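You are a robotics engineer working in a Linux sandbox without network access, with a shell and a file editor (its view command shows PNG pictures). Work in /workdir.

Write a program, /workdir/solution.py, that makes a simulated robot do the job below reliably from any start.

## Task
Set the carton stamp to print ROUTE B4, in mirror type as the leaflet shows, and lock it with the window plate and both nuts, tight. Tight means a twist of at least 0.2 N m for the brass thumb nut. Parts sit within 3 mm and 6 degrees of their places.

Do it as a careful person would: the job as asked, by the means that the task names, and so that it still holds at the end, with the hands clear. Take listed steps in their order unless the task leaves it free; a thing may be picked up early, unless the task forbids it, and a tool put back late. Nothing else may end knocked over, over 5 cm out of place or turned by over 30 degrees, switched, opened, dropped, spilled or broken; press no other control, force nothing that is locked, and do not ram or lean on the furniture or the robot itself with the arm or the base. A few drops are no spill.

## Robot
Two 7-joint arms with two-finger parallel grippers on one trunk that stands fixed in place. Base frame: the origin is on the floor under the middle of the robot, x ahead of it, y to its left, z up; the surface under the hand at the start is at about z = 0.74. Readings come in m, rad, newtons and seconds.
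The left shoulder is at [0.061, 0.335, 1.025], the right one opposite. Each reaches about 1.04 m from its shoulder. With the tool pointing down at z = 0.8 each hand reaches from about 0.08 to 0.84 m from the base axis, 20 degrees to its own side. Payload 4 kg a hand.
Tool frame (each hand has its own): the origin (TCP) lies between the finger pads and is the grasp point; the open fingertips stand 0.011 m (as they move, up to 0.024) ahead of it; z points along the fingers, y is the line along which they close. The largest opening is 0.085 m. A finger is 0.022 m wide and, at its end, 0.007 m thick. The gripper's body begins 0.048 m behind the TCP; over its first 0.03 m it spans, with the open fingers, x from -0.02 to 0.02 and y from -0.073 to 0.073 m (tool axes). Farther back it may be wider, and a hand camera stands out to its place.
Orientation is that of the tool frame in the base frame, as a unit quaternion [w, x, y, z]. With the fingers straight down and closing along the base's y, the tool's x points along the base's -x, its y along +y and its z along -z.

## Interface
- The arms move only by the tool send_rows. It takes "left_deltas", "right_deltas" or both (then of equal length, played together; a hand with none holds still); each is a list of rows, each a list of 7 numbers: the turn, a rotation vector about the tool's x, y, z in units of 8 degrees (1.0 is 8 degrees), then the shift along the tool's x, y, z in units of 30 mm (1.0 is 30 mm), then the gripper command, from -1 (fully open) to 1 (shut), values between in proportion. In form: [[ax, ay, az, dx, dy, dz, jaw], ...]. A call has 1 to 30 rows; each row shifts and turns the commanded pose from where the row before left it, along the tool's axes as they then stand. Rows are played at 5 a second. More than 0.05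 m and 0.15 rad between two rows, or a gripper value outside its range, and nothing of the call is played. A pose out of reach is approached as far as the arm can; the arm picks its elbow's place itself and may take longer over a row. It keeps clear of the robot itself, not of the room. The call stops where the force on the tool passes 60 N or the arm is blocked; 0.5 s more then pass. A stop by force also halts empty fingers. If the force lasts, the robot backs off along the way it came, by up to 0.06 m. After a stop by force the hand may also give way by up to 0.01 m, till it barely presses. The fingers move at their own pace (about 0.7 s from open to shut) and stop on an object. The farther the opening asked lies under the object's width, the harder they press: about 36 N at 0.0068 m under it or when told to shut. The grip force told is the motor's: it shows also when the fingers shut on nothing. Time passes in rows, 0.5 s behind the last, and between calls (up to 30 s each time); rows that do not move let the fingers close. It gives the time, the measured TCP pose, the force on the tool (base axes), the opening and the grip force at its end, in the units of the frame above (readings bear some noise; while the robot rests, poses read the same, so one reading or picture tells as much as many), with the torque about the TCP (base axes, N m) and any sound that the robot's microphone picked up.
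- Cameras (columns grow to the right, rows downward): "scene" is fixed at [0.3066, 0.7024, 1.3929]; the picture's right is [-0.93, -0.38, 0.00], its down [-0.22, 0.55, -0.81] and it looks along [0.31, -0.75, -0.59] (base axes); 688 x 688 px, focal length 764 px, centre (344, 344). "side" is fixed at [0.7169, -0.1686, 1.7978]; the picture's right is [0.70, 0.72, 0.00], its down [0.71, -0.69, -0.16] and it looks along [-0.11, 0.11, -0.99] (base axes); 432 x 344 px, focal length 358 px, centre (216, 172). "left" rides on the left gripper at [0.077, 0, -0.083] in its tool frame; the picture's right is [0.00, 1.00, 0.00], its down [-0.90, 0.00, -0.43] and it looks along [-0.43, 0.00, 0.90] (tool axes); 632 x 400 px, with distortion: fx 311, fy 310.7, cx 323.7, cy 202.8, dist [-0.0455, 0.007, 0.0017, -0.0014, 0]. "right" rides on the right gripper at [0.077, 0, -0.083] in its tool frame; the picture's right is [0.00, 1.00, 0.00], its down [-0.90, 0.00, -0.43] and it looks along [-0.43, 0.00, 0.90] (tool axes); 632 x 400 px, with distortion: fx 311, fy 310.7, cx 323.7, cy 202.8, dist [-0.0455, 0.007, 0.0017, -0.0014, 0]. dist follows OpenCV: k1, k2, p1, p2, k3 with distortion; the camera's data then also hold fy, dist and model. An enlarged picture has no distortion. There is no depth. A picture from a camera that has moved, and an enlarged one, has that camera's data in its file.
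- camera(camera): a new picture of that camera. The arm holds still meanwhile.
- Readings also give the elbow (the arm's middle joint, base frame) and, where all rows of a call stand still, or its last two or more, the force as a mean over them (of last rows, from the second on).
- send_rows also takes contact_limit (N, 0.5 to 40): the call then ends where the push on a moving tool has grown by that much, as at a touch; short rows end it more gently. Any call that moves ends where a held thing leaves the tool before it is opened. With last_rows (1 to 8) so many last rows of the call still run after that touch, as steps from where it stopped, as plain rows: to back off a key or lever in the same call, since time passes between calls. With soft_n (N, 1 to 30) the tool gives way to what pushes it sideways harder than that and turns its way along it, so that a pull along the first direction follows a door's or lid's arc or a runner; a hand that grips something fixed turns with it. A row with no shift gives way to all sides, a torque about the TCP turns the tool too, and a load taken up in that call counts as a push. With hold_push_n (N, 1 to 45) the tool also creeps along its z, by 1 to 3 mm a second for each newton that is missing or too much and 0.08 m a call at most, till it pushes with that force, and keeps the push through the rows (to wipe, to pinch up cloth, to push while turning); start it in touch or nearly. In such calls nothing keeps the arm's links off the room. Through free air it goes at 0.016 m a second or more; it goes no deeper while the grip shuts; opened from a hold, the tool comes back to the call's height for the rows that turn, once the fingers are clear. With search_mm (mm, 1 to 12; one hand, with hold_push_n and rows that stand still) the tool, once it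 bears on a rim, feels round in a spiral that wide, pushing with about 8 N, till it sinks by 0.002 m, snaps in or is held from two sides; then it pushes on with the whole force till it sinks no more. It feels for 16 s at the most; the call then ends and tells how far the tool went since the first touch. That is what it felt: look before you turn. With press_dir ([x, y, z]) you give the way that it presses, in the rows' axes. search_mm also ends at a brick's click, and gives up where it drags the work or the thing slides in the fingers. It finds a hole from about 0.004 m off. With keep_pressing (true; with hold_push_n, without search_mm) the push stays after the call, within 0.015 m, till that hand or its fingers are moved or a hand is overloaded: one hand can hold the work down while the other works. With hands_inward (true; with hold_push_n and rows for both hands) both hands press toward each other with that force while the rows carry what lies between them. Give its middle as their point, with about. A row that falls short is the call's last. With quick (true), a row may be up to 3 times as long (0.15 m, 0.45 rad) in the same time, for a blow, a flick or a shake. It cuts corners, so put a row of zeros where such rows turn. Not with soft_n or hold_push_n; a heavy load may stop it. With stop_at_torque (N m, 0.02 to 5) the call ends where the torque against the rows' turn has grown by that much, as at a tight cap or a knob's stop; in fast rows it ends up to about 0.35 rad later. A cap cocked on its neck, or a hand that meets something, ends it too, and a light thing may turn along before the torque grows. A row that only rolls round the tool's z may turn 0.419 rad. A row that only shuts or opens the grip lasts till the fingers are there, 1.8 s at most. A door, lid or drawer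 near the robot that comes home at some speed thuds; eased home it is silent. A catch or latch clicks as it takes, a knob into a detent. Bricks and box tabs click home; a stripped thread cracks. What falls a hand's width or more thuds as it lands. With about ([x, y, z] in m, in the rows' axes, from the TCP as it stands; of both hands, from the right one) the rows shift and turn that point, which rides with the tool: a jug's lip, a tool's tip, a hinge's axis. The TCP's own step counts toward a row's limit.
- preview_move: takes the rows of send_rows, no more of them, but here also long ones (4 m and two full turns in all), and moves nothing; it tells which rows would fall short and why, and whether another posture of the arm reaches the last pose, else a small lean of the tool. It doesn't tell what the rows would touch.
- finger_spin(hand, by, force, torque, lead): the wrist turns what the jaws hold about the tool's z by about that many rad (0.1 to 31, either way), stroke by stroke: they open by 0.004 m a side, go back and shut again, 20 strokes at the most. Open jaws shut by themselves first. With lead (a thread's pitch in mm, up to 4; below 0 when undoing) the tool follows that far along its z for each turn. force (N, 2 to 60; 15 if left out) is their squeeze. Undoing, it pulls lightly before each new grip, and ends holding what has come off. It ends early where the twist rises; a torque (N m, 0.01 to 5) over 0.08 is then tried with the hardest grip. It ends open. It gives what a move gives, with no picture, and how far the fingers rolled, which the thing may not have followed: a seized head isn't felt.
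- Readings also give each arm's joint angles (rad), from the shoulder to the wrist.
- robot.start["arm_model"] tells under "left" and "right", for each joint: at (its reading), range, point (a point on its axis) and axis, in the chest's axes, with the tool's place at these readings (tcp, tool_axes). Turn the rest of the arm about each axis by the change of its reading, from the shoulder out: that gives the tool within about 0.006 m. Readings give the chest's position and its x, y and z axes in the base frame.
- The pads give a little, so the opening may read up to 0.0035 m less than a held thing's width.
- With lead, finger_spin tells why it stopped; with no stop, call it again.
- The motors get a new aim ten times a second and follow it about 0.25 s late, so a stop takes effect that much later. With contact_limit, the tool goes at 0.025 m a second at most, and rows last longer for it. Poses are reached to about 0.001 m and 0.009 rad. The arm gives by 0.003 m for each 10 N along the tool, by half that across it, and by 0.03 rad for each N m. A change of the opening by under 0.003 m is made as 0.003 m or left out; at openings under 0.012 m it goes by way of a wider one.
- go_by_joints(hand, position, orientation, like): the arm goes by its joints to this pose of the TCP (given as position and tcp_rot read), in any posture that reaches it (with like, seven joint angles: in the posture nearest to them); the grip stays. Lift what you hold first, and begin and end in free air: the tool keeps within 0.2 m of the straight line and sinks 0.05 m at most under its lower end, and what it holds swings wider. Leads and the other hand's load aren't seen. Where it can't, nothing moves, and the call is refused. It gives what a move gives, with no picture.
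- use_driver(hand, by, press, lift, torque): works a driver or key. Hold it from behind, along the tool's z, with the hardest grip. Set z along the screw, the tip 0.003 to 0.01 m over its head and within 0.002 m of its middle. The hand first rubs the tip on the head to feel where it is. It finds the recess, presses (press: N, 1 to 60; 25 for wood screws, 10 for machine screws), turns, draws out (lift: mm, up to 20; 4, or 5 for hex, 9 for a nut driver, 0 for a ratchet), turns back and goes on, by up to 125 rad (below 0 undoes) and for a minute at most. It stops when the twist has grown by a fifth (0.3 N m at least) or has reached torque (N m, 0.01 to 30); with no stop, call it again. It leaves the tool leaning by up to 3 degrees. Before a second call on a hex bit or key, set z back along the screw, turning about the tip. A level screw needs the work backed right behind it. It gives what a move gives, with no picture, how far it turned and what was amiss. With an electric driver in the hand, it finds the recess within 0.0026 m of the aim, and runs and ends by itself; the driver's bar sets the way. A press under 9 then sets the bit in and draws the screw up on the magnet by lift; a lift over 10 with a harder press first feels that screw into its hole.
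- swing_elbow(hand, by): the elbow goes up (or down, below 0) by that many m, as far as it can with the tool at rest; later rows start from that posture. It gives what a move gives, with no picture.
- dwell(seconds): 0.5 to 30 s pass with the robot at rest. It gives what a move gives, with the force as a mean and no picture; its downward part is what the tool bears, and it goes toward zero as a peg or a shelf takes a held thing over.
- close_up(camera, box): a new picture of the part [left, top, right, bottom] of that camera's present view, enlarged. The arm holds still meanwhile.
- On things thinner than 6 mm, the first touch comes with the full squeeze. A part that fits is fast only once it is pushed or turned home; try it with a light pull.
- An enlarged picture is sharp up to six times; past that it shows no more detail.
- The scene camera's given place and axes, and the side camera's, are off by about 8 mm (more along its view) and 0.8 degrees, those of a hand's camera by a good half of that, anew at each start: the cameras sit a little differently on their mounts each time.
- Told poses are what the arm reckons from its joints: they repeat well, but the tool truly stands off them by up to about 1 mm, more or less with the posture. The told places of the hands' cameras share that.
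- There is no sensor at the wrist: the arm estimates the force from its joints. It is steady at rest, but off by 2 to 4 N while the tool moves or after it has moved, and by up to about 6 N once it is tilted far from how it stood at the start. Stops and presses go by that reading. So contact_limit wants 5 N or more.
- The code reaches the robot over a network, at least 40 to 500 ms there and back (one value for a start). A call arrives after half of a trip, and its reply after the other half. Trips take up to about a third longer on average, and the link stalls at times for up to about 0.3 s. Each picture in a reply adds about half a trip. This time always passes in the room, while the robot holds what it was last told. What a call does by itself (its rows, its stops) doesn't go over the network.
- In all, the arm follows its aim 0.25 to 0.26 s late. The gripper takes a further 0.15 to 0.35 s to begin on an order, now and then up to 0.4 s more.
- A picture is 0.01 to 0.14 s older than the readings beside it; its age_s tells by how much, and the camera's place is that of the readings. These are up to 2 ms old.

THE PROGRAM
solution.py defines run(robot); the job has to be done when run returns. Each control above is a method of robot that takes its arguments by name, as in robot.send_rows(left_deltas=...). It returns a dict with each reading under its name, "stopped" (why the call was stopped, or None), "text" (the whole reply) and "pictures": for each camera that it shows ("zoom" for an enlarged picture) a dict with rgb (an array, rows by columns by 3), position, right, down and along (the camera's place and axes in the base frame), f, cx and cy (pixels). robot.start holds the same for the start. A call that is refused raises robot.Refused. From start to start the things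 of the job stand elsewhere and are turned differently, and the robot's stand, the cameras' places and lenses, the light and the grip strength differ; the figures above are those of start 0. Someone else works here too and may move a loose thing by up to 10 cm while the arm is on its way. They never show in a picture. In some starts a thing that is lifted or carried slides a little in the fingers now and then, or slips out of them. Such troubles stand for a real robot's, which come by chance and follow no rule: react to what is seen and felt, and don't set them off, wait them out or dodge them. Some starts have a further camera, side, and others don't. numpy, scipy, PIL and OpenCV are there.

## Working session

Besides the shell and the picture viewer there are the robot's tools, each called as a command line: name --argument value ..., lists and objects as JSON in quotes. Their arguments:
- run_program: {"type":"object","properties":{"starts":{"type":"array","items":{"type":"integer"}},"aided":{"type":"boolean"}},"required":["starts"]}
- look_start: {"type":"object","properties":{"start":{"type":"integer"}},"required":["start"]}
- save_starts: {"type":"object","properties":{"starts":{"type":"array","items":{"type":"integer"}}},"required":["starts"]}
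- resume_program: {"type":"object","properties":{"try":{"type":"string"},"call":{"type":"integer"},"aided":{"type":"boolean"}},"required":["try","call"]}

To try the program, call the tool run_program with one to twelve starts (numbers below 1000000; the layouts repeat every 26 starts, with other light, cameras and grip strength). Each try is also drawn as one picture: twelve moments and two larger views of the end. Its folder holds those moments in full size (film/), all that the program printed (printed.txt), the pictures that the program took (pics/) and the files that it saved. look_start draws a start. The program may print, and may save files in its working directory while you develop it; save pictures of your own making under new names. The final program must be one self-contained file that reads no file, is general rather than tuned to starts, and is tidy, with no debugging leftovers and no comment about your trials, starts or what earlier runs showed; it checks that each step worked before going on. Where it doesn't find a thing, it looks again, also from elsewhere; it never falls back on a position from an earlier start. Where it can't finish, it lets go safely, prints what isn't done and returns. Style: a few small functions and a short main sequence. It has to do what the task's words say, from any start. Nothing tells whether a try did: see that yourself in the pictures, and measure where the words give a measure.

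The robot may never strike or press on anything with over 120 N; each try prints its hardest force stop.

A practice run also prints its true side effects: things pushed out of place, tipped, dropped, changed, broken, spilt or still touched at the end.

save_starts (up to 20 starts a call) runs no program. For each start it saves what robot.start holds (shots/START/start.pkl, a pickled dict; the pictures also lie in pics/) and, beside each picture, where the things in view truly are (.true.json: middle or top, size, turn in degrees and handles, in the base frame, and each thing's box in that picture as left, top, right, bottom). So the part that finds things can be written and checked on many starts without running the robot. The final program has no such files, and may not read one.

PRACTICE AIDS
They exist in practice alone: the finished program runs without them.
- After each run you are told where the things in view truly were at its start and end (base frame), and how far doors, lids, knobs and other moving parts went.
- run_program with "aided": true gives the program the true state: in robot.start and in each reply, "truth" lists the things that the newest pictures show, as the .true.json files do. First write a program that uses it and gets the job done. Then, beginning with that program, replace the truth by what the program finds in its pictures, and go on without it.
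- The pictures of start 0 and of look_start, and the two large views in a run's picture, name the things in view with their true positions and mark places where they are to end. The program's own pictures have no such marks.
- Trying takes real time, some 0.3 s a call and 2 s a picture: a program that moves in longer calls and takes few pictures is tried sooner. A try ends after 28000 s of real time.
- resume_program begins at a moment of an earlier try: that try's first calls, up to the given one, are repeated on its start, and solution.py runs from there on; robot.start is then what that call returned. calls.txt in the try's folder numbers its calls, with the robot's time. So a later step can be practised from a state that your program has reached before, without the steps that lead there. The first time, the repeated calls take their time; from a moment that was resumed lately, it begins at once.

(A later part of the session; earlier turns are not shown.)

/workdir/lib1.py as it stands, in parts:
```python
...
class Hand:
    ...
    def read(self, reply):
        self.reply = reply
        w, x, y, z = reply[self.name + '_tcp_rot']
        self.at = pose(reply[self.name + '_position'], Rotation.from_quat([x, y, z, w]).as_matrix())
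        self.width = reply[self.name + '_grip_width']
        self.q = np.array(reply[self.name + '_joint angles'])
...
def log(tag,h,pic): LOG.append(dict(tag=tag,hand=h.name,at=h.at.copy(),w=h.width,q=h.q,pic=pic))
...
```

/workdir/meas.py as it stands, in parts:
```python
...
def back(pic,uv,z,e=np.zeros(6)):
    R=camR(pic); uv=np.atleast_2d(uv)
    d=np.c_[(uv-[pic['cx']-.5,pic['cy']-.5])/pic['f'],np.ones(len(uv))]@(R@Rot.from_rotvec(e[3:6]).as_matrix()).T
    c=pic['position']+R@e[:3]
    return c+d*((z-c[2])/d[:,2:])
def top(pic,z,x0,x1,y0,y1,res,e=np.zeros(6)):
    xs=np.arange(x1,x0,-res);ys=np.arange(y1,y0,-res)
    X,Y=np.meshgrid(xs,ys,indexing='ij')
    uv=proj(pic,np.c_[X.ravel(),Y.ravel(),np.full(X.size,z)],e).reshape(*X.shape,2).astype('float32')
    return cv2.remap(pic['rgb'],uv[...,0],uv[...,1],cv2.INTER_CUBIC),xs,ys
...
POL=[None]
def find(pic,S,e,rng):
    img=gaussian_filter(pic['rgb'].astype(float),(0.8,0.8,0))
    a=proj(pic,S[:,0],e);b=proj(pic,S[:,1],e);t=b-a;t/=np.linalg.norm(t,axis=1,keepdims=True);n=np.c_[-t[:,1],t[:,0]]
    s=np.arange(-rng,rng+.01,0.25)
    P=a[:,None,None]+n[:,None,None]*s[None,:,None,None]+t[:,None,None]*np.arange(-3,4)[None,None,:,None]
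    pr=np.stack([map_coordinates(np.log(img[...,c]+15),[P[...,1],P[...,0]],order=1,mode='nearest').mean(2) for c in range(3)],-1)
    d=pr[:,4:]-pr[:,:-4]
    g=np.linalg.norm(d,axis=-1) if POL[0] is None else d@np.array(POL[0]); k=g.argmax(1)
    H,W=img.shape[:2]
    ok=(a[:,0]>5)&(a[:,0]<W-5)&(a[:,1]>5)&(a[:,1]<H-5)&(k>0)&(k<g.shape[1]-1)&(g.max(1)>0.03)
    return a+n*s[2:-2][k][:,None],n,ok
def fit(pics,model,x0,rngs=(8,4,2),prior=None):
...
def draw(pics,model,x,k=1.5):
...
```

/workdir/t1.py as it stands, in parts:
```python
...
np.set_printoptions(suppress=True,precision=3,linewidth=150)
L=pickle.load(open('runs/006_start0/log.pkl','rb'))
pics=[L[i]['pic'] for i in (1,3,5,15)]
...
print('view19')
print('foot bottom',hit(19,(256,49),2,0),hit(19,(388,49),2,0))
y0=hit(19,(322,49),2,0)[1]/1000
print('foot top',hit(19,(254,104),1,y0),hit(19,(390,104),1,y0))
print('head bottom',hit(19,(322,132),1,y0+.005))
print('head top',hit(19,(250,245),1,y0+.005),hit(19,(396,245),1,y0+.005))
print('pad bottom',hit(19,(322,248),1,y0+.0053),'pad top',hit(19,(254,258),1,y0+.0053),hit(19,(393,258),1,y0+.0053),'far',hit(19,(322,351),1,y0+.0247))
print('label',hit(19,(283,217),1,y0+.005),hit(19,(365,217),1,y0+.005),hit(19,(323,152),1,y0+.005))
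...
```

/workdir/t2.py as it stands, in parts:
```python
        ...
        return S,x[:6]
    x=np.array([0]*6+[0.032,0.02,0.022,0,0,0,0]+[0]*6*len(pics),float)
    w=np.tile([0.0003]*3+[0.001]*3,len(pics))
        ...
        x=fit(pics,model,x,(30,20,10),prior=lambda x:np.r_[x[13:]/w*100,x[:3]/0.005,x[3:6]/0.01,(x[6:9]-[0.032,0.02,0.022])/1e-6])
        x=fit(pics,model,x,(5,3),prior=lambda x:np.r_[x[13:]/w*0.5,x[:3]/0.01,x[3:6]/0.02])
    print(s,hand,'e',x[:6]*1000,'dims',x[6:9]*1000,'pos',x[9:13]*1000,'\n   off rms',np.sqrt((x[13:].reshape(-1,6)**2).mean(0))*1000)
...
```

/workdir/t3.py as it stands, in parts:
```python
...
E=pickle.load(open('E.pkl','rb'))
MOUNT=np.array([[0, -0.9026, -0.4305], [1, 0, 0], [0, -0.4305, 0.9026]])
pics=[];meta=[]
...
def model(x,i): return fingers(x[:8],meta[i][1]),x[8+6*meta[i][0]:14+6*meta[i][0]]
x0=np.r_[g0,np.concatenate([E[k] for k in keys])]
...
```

View /workdir/m.png

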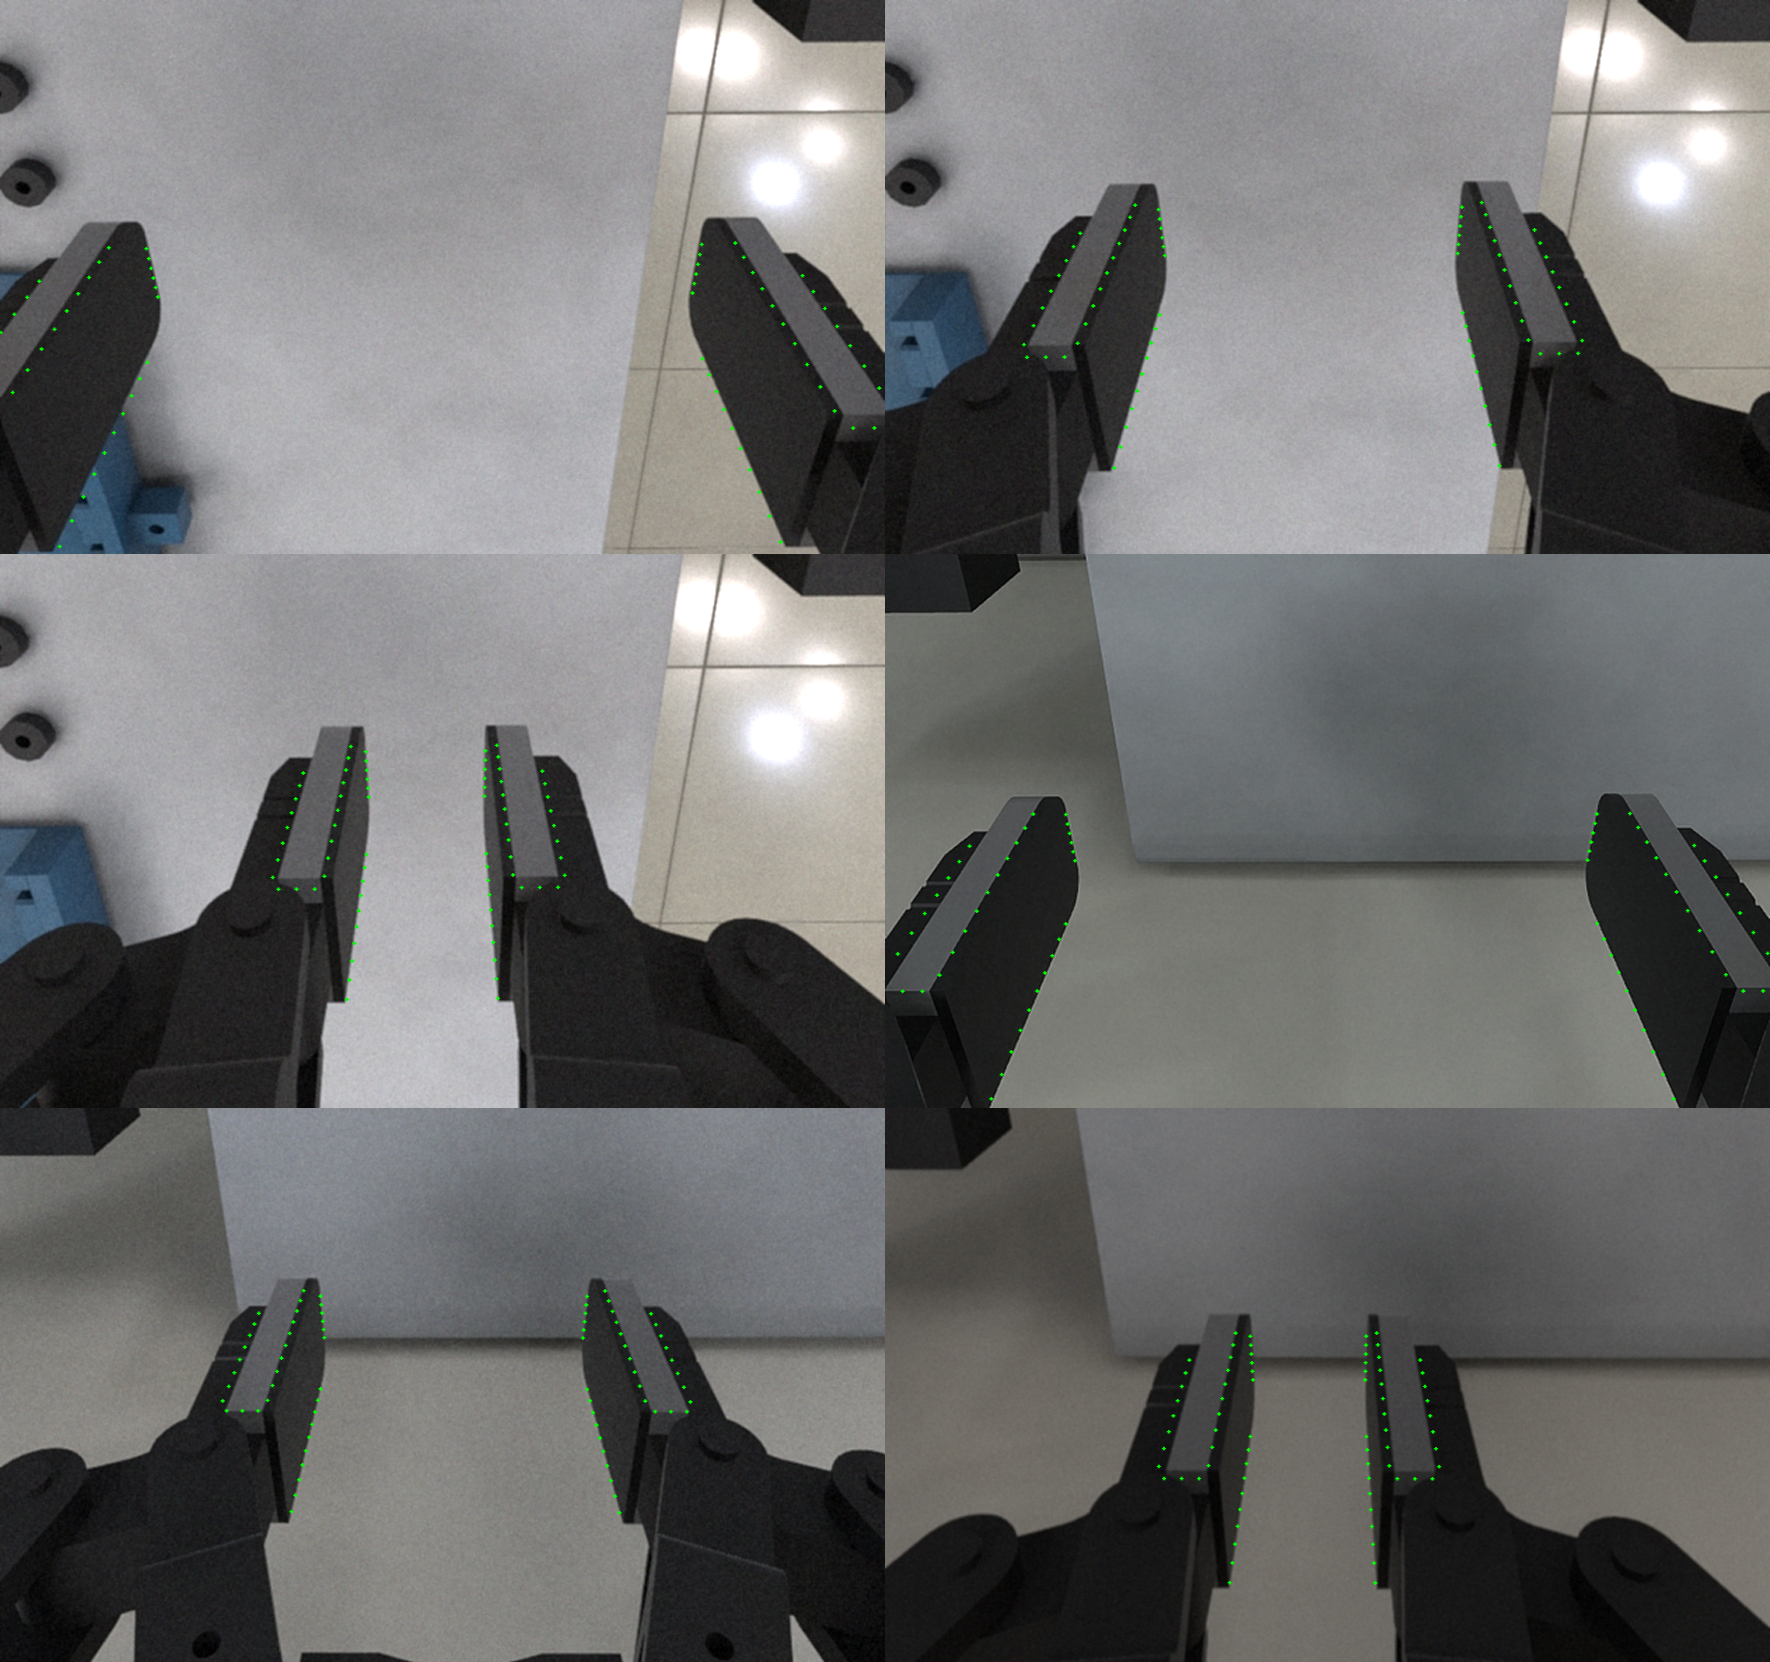

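```bash
cd /workdir; python3 - <<'E'
s=open('meas.py').read()
s=s.replace("np.log(img[...,c]+15)","img[...,c]/100")
s=s.replace("k=g.argmax(1)\n","k=g.argmax(1)\n    i=np.arange(len(k));kk=np.clip(k,1,g.shape[1]-2);a0,a1,a2=g[i,kk-1],g[i,kk],g[i,kk+1];sub=np.clip((a0-a2)/(2*(a0-2*a1+a2)-1e-9),-.5,.5)*0.25\n")
s=s.replace("n*s[2:-2][k][:,None]","n*(s[2:-2][k]+sub)[:,None]").replace("g.max(1)>0.03","g.max(1)>0.015")
open('meas.py','w').write(s)
E
sed -i 's/w\*0.5/w*1.5/; s/x\[:3\]\/0.01,x\[3:6\]\/0.02\]/x[:3]\/0.01,x[3:6]\/0.02,(x[8:9]-0.021)\/1e-6]/; s/0.032,0.02,0.022/0.031,0.019,0.021/g; s/S0=L\[-1\]\[.S.\]/S0=L[-1]["S"]+[0,0,0.004]/' t2.py; python3 t2.py
cat > t4.py <<'E'
from t3 import *
POL[0]=[-.33,-.33,-.33]
from scipy.optimize import least_squares
xs=[]
with contextlib.redirect_stdout(io.StringIO()):
    x=fit(pics,model,x0,(10,6,3,2),prior=lambda x:np.r_[(x[8:]-x0[8:])/np.tile([.001]*3+[.004]*3,8)*.3])
print('g',x[:8]*1000)
for ki,k in enumerate(keys):
    e=x[8+6*ki:14+6*ki];e0=E[k]
    # displacement of the point at finger tip + 20mm, and at +80mm
    out=[]
    for P in ([0,0,0.04],[0,0,0.10]):
        Xc=(np.array(P)-[0.077,0,-0.0828])@MOUNT
        X=(Xc-e0[:3])@Rot.from_rotvec(e0[3:]).as_matrix()
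        Xb=Rot.from_rotvec(e[3:]).as_matrix()@X+e[:3]
        out.append(MOUNT@(Xb-Xc)*1000)
    print(k,e*1000,(e-e0)*1000,*out)
sel=[0,1,2,3,16,23]
draw([pics[i] for i in sel],lambda x,i:model(x,sel[i]),x,1.4)
E
python3 t4.py | tail -9
```

```text
0 left e [ 3.64  0.73  6.89 -4.62 -3.2  11.33] dims [31.   19.04 21.  ] pos [ 0.75 -1.22 -0.49 -5.47] 
   off rms [0.17 0.23 0.16 0.09 0.05 0.17]
0 right e [-0.15 -2.86  2.17 -0.57 -4.02  2.5 ] dims [31.16 19.22 21.  ] pos [0.22 0.97 0.27 4.12] 
   off rms [0.08 0.06 0.11 0.14 0.05 0.11]
5 left e [-0.66 -1.59 -1.87 -3.43 -8.14 -4.16] dims [31.07 19.12 21.  ] pos [ 0.17 -0.77 -0.67  1.25] 
   off rms [0.09 0.04 0.13 0.08 0.07 0.08]
5 right e [-2.81 -2.42  9.92  7.36 -2.73 -7.22] dims [31.16 19.21 21.  ] pos [-0.55  0.17 -1.57  0.51] 
   off rms [0.07 0.05 0.07 0.08 0.09 0.28]
12 left e [-6.16 -2.49 -1.2  -2.6   6.59 -0.95] dims [31.15 19.17 21.  ] pos [-0.87 -0.24 -0.11  2.4 ] 
   off rms [0.1  0.03 0.24 0.08 0.05 0.06]
12 right e [-1.75  1.18 -9.02 -6.11 -4.8   1.88] dims [31.05 19.09 21.  ] pos [-0.23  0.31  0.46  0.32] 
   off rms [0.08 0.15 0.12 0.15 0.07 0.21]
13 left e [ 0.21  0.42 -3.59 -5.85  4.09 -2.95] dims [31.15 19.2  21.  ] pos [-0.61 -1.51  0.26 -6.29] 
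   off rms [0.09 0.12 0.08 0.13 0.06 0.31]
13 right e [ 3.91 -5.09  4.03  2.23 -4.66  0.9 ] dims [30.97 19.04 21.  ] pos [ 0.16  0.1  -1.46 -3.35] 
   off rms [0.17 0.16 0.19 0.09 0.08 0.51]
g [ 17.92 -13.76   4.39  -4.1    5.11  52.64  -9.01   6.63]
(0, 'left') [ 4.3   0.84  6.59 -1.71 -8.57 12.67] [ 0.66  0.1  -0.3   2.91 -5.37  1.34] [ 0.39 -0.09 -0.11] [ 0.57 -0.35 -0.11]
(0, 'right') [-0.4  -4.05  2.32 -0.8  -1.59  4.73] [-0.26 -1.19  0.15 -0.23  2.44  2.23] [0.98 0.05 0.63] [0.96 0.24 0.63]
(5, 'left') [-0.64 -1.53 -1.8   0.28 -9.09 -4.99] [ 0.02  0.06  0.07  3.7  -0.95 -0.83] [ 0.37 -0.11  0.33] [ 0.59 -0.18  0.33]
(5, 'right') [-1.91 -1.86  7.22  8.17 -7.58  0.16] [ 0.91  0.56 -2.7   0.81 -4.85  7.38] [ 0.72  0.11 -2.61] [ 0.77  0.04 -2.61]
(12, 'left') [-6.73 -3.02 -0.47  1.61  6.99  0.73] [-0.57 -0.53  0.73  4.21  0.4   1.68] [ 0.67 -0.55  1.22] [ 0.93 -0.48  1.22]
(12, 'right') [-1.26  0.48 -9.18 -6.31 -8.42  1.17] [ 0.49 -0.7  -0.16 -0.2  -3.62 -0.71] [ 0.68 -0.05  0.15] [ 0.66 -0.27  0.15]
(13, 'left') [-0.54  0.17 -2.88 -0.74  7.67 -7.32] [-0.75 -0.25  0.71  5.12  3.58 -4.37] [ 0.57 -0.15  1.15] [ 0.87 -0.07  1.15]
(13, 'right') [ 3.52 -4.57  1.1   1.23 -1.66  0.53] [-0.39  0.52 -2.92 -0.99  3.   -0.38] [ 0.67  0.04 -2.93] [ 0.61  0.2  -2.93]
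```

```bash
cd /workdir; cat > t5.py <<'E'
from meas import *
np.set_printoptions(suppress=True,precision=2,linewidth=150)
E=pickle.load(open('E.pkl','rb')); e=E[0,'right']
L=pickle.load(open('runs/006_start0/log.pkl','rb'))
def ray(pic,uv):
    a=back(pic,np.array(uv,float),0.7,e)[0];b=back(pic,np.array(uv,float),0.8,e)[0];return a,b
Ru=Rot.from_euler('z',-36,degrees=True).as_matrix();c=np.array([0.575,-0.205,0.7403])
def hit(i,uv,axis,val):
    a,b=[(p-c)@Ru for p in ray(L[i]['pic'],uv)];t=(val-a[axis])/(b[axis]-a[axis]);return (a+t*(b-a))*1000
print('foot bottom',hit(19,(256,49),2,0),hit(19,(388,49),2,0))
y0=hit(19,(322,49),2,0)[1]/1000-0.0003
print('foot top',hit(19,(254,104),1,y0),hit(19,(390,104),1,y0))
print('head bottom',hit(19,(322,132),1,y0+.005))
print('head top',hit(19,(250,245),1,y0+.005),hit(19,(396,245),1,y0+.005))
print('pad bottom',hit(19,(322,248),1,y0+.0053),'pad top',hit(19,(254,258),1,y0+.0053),hit(19,(393,258),1,y0+.0053),'far',hit(19,(322,351),1,y0+.0247))
print('label',hit(19,(283,217),1,y0+.005),hit(19,(365,217),1,y0+.005),hit(19,(323,152),1,y0+.005))
print('glyph',hit(19,(268,360),2,.036),hit(19,(378,360),2,.036),hit(19,(323,277),2,.036))
x0=hit(17,(322,115),2,0)[0]/1000+.0003;print(hit(17,(230,115),2,0),hit(17,(413,115),2,0))
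print(hit(17,(227,146),0,x0),hit(17,(419,146),0,x0),hit(17,(252,211),0,x0),hit(17,(394,211),0,x0))
L=pickle.load(open('runs/008_start0/log.pkl','rb'))
P=[l['pic'] for l in L if l['tag']=='plate' and l['hand']=='right']
St=[l['pic'] for l in L if l['tag']=='stud' and l['hand']=='right']
def tp(*a):
    im,xs,ys=top(*a,e); im=np.clip(im[...,::-1]*1.5,0,255).astype('uint8')
    for i,y in enumerate(ys):
        k=round((y+0.029)*1e5)
        if k%1000==0: cv2.line(im,(i,0),(i,8),(0,255,255)); cv2.putText(im,str(k//100),(i-12,20),0,0.35,(0,255,255))
    for i,x in enumerate(xs):
        k=round((x-0.665)*1e5)
        if k%1000==0: cv2.line(im,(0,i),(8,i),(0,255,255)); cv2.putText(im,str(k//100),(10,i+4),0,0.35,(0,255,255))
    return im
a=tp(P[0],0.7603,0.755,0.835,-0.189,0.131,0.0002)
b=np.hstack([tp(P[1],0.7603,0.755,0.835,-0.169,-0.089,0.0002),tp(St[0],0.8243,0.625,0.705,-0.179,-0.099,0.0002),tp(St[1],0.8243,0.625,0.705,-0.179,-0.099,0.0002),tp(St[0],0.8403,0.625,0.705,-0.179,-0.099,0.0002)])
w=min(a.shape[1],b.shape[1])
c=np.hstack([np.clip(p['rgb'][...,::-1]*1.5,0,255).astype('uint8') for p in St]); c=cv2.resize(c,(w,int(c.shape[0]*w/c.shape[1])))
cv2.imwrite('m.png',np.vstack([a[:,:w],b[:,:w],c]))
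E
python3 t5.py
```

```text
foot bottom [  9.08 -13.94   0.  ] [ -9.02 -13.88   0.  ]
foot top [  8.93 -14.21  11.75] [ -8.73 -14.21  11.82]
head bottom [ 0.09 -9.21 11.6 ]
head top [ 8.95 -9.21 31.86] [-8.78 -9.21 31.93]
pad bottom [ 0.21 -8.91 32.11] pad top [ 8.41 -8.91 33.69] [-8.34 -8.91 33.76] far [ 0.17 10.49 33.38]
label [ 5.02 -9.21 27.2 ] [-5.16 -9.21 27.24] [-0.02 -9.21 15.48]
glyph [ 7.33  8.89 36.  ] [-7.21  8.96 36.  ] [ 0.11 -8.05 36.  ]
[ 8.37 15.62  0.  ] [  8.34 -14.38   0.  ]
[ 8.65 15.12 12.25] [  8.65 -14.34  12.31] [ 8.65 10.08 32.58] [ 8.65 -9.26 32.6 ]
```

View /workdir/m.png

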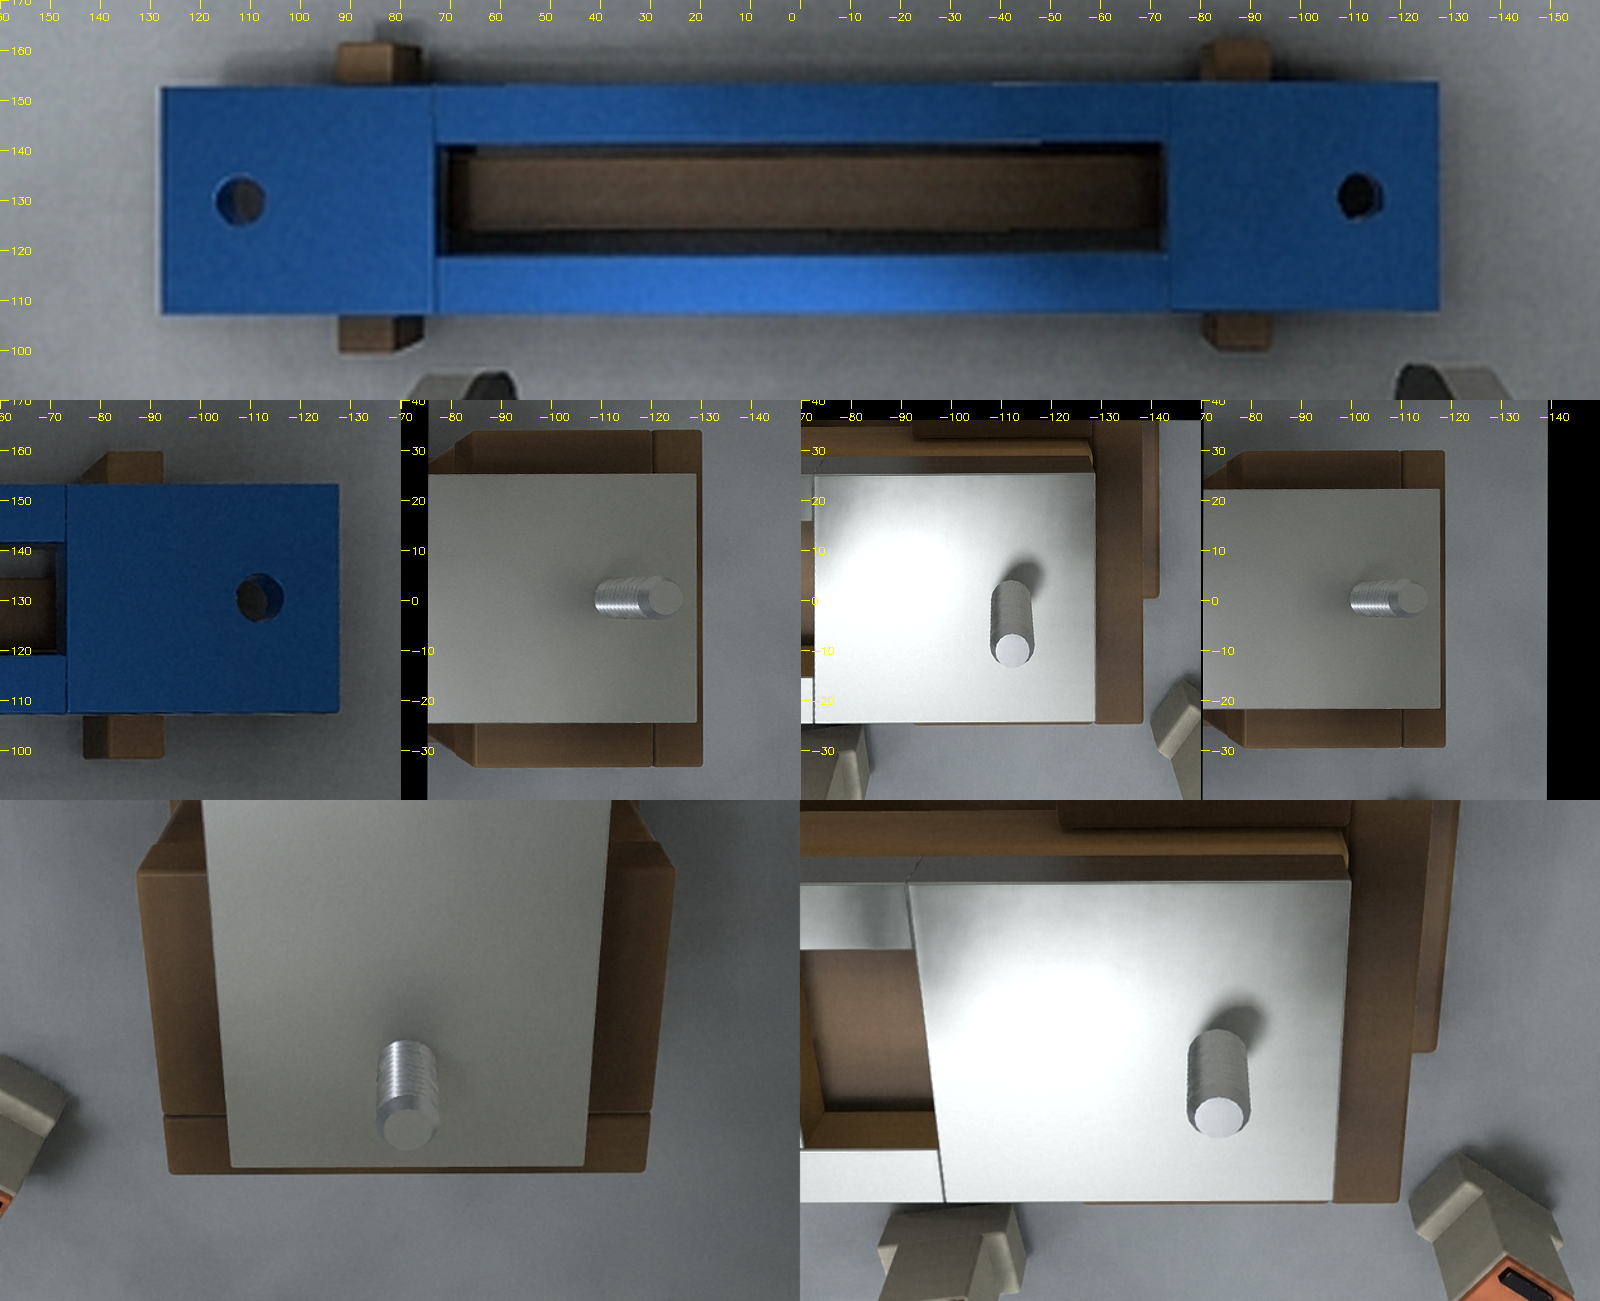

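```bash
cd /workdir && ls -la && cat lib1.py && cat body.py
```

```text
total 19688
drwxr-xr-x  7 agent agent     4096 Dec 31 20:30 .
drwxr-xr-x 22 root  root      4096 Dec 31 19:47 ..
-rw-r--r--  1 agent agent      805 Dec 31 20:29 E.pkl
-rw-r--r--  1 agent agent     1327 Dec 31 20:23 body.py
-rw-r--r--  1 agent agent      754 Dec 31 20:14 dump.py
-rw-r--r--  1 agent agent      176 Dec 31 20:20 e0.npy
-rw-r--r--  1 agent agent 18029352 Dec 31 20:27 fing.pkl
-rw-r--r--  1 agent agent      871 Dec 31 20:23 kin.py
-rw-r--r--  1 agent agent     2282 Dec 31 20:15 lib0.py
-rw-r--r--  1 agent agent     5134 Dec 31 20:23 lib1.py
-rw-r--r--  1 agent agent  2030200 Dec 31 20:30 m.png
-rw-r--r--  1 agent agent     3297 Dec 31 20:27 meas.py
-rw-r--r--  1 agent agent      840 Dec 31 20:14 mont.py
drwxr-xr-x  2 agent agent     4096 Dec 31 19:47 pics
drwxr-xr-x 10 agent agent     4096 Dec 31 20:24 runs
drwxr-xr-x 34 agent agent     4096 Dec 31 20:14 shots
-rw-r--r--  1 agent agent     6461 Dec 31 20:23 solution.py
drwxr-xr-x  3 agent agent     4096 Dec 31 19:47 start0
-rw-r--r--  1 agent agent     1744 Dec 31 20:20 t1.py
-rw-r--r--  1 agent agent     1259 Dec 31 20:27 t2.py
-rw-r--r--  1 agent agent     1949 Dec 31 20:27 t3.py
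-rw-r--r--  1 agent agent      759 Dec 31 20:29 t4.py
-rw-r--r--  1 agent agent     2449 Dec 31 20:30 t5.py
drwxr-xr-x  2 agent agent     4096 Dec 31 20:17 tmp
import pickle
import cv2
import numpy as np
from scipy.spatial.transform import Rotation

UP = np.array([0.0, 0.0, 1.0])
DOWN = np.diag([-1.0, 1.0, -1.0])
WRIST = 0.3095
REACH = 0.727

def turn(vector): return Rotation.from_rotvec(vector).as_matrix()
def rotvec(matrix): return Rotation.from_matrix(matrix).as_rotvec()
def unit(v): return v / np.maximum(np.linalg.norm(v, axis=-1, keepdims=True), 1e-12)
def pose(position, rotation=np.eye(3)):
    T = np.eye(4); T[:3, :3], T[:3, 3] = rotation, position
    return T
def spin(axis, degrees): return pose((0, 0, 0), turn(np.radians(degrees) * np.eye(3)['xyz'.index(axis)]))
def tool(position, yaw=0.0, tilt=0.0): return pose(position) @ spin('z', yaw) @ pose((0, 0, 0), DOWN) @ spin('y', tilt)
def wrap(a): return (a + np.pi) % (2 * np.pi) - np.pi
def swing_twist(T):
    axis = np.cross(-UP, T[:3, 2])
    swing = unit(axis) * np.arccos(np.clip(-T[2, 2], -1, 1))
    flat = turn(-swing) @ T[:3, :3] @ DOWN
    return swing, np.arctan2(flat[1, 0], flat[0, 0])
MOUNT = pose((0.0767, 0, -0.0826), np.array([[0, -0.9026, -0.4305], [1, 0, 0], [0, -0.4305, 0.9026]]))

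class Hand:
    def __init__(self, robot, name):
        self.robot, self.name = robot, name
        self.side = 1 if name == 'left' else -1
        self.shoulder = np.array(robot.start['chest position']) + (0.06, 0.33 * self.side, 0)
        self.jaw, self.count = -1.0, 0
        self.read(robot.start); self.aim = self.at.copy()
    def read(self, reply):
        self.reply = reply
        w, x, y, z = reply[self.name + '_tcp_rot']
        self.at = pose(reply[self.name + '_position'], Rotation.from_quat([x, y, z, w]).as_matrix())
        self.width = reply[self.name + '_grip_width']
        self.q = np.array(reply[self.name + '_joint angles'])
    def stretch(self, T): return np.linalg.norm(T[:3, 3] - WRIST * T[:3, 2] - self.shoulder)
    def lean(self, T):
        T = T.copy()
        while self.stretch(T) > REACH:
            T[:3, :3] = turn(0.002 * unit(np.cross(T[:3, 2], T[:3, 3] - self.shoulder))) @ T[:3, :3]
        return T
    def wrist(self, T):
        out = T[:3, 3] - WRIST * T[:3, 2] - self.shoulder
        d = np.linalg.norm(out); out = out / d
        sag = np.arccos(np.clip((d * d + 0.3143 ** 2 - 0.4208 ** 2) / (2 * d * 0.3143), -1, 1))
        top = unit(UP + (0, 0.3 * self.side, 0)); top = unit(top - out * (top @ out))
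        fore = (out * np.cos(sag) - top * np.sin(sag)) @ T[:3, :3]
        return np.arccos(fore[2]), np.arctan2(fore[1], fore[0]) * -self.side
    def path(self, goal, step):
        (s0, t0), (s1, t1) = swing_twist(self.aim), swing_twist(goal)
        best = None
        for twist in wrap(t1 - t0) + np.array([0, 2 * np.pi, -2 * np.pi]):
            n = int(np.ceil(max(np.linalg.norm(goal[:3, 3] - self.aim[:3, 3]) / step, (abs(twist) + np.linalg.norm(s1 - s0)) / 0.13, 1)))
            way = [self.lean(pose(self.aim[:3, 3] + k * (goal[:3, 3] - self.aim[:3, 3]), turn(s0 + k * (s1 - s0)) @ turn((t0 + k * twist) * UP) @ DOWN)) for k in np.arange(1, n + 1) / n]
            rolls = np.unwrap([self.q[6]] + [self.wrist(T)[1] for T in way])
            if best is None or abs(rolls[-1]) < best[0]: best = abs(rolls[-1]), way
        return best[1]
    def play(self, way, **options):
        for first in range(0, len(way), 30):
            rows = []
            for T in way[first:first + 30]:
                d = np.linalg.inv(self.aim) @ T; self.aim = T
                rows.append([*(np.degrees(rotvec(d[:3, :3])) / 8).tolist(), *(d[:3, 3] / 0.03).tolist(), self.jaw])
            reply = self.robot.send_rows(**{self.name + '_deltas': rows}, **options); self.read(reply)
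            off = np.linalg.inv(self.aim) @ self.at
            if reply['stopped'] or np.linalg.norm(off[:3, 3]) > 0.005 or np.linalg.norm(rotvec(off[:3, :3])) > 0.03:
                self.aim, self.count = self.at.copy(), 0
                return False
            self.count += 1; k = 1 / min(self.count, 5)
            self.aim = self.aim @ pose(k * off[:3, 3], turn(k * rotvec(off[:3, :3])))
        return True
    def move(self, goal, step=0.04, **options):
        ok = self.play(self.path(goal, step), **options)
        print(self.name, 'move', goal[:3, 3].round(4), ok, self.reply['stopped'], 'err', ((self.at - goal)[:3, 3] * 1000).round(1), 'q', self.q, 'pred', np.round(self.wrist(self.at), 2), round(self.stretch(self.at),3), 't', self.reply['t'], 'F', self.reply[self.name + '_ft_force'])
        return ok
    def grip(self, width):
        self.jaw = float(np.clip(1 - 2 * width / 0.085, -1, 1))
        self.play([self.aim] * 3)
    def zoom(self, P, k):
        X = (np.linalg.inv(self.at @ MOUNT) @ np.r_[P, 1])[:3]
        u, v = 323.7 + 311 * X[0] / X[2], 202.8 + 311 * X[1] / X[2]
        w, h = 316 / k, 200 / k
        u = np.clip(u, w, 632 - w); v = np.clip(v, h, 400 - h)
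        return self.robot.close_up(camera=self.name, box=[int(u - w), int(v - h), int(u + w), int(v + h)])['pictures']['zoom']
LOG=[]
def log(tag,h,pic): LOG.append(dict(tag=tag,hand=h.name,at=h.at.copy(),w=h.width,q=h.q,pic=pic))
def savelog(): pickle.dump(LOG,open('log.pkl','wb'))
def run(robot):
    H=[Hand(robot,'left'),Hand(robot,'right')]
    S=[np.array(t['centre']) for t in robot.start['truth'] if t['name']=='carton stamp'][0]; S[2]=0.82
    for h in H: h.move(tool((0.35,0.40*h.side,1.0),90*h.side))
    for h in H:
        for w in (0.085,0.05,0.02):
            h.grip(w); log('finger',h,h.zoom(h.at[:3,3]+0.005*h.at[:3,2],1.7))
        h.grip(0.085)
        h.move(tool(S+(-0.05,0.05*h.side,0.13),90*h.side))
        for yaw,tilt,d in [(20,0,(-0.02,0.02,0.07)),(20,-10,(-0.03,0.02,0.18)),(90,0,(0,0.01,0.06)),(90,-15,(-0.01,0,0.12)),(180,0,(-0.01,0.02,0.07)),(180,20,(0,0,0.15)),(270,0,(0,0.02,0.06))]:
            h.move(tool(S+np.array(d)*(1,h.side,1),yaw*h.side,tilt))
            log('stamp',h,h.zoom(S,1.6 if d[2]<0.1 else 2.2))
        h.move(tool(S+(0.11,0.03*h.side,0.07),180*h.side,25)); log('plate',h,h.zoom(S+(0.13,0,-0.06),1))
        h.move(tool(S+(0.11,0.10*h.side,0.05),90*h.side,-15)); log('plate',h,h.zoom(S+(0.13,0.1*h.side,-0.06),2))
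        h.move(tool(S+(0.0,0.11*h.side,0.06),90*h.side,0)); log('stud',h,h.zoom(S+(0,0.11*h.side,0.01),3))
        h.move(tool(S+(0.0,0.11*h.side,0.06),180*h.side,0)); log('stud',h,h.zoom(S+(0,0.11*h.side,0.01),3))
        h.move(tool((0.35,0.40*h.side,1.0),90*h.side))
    h=H[0]; h.zoom(S,1)
    LOG.append(dict(tag='S',S=S))
    savelog()
```

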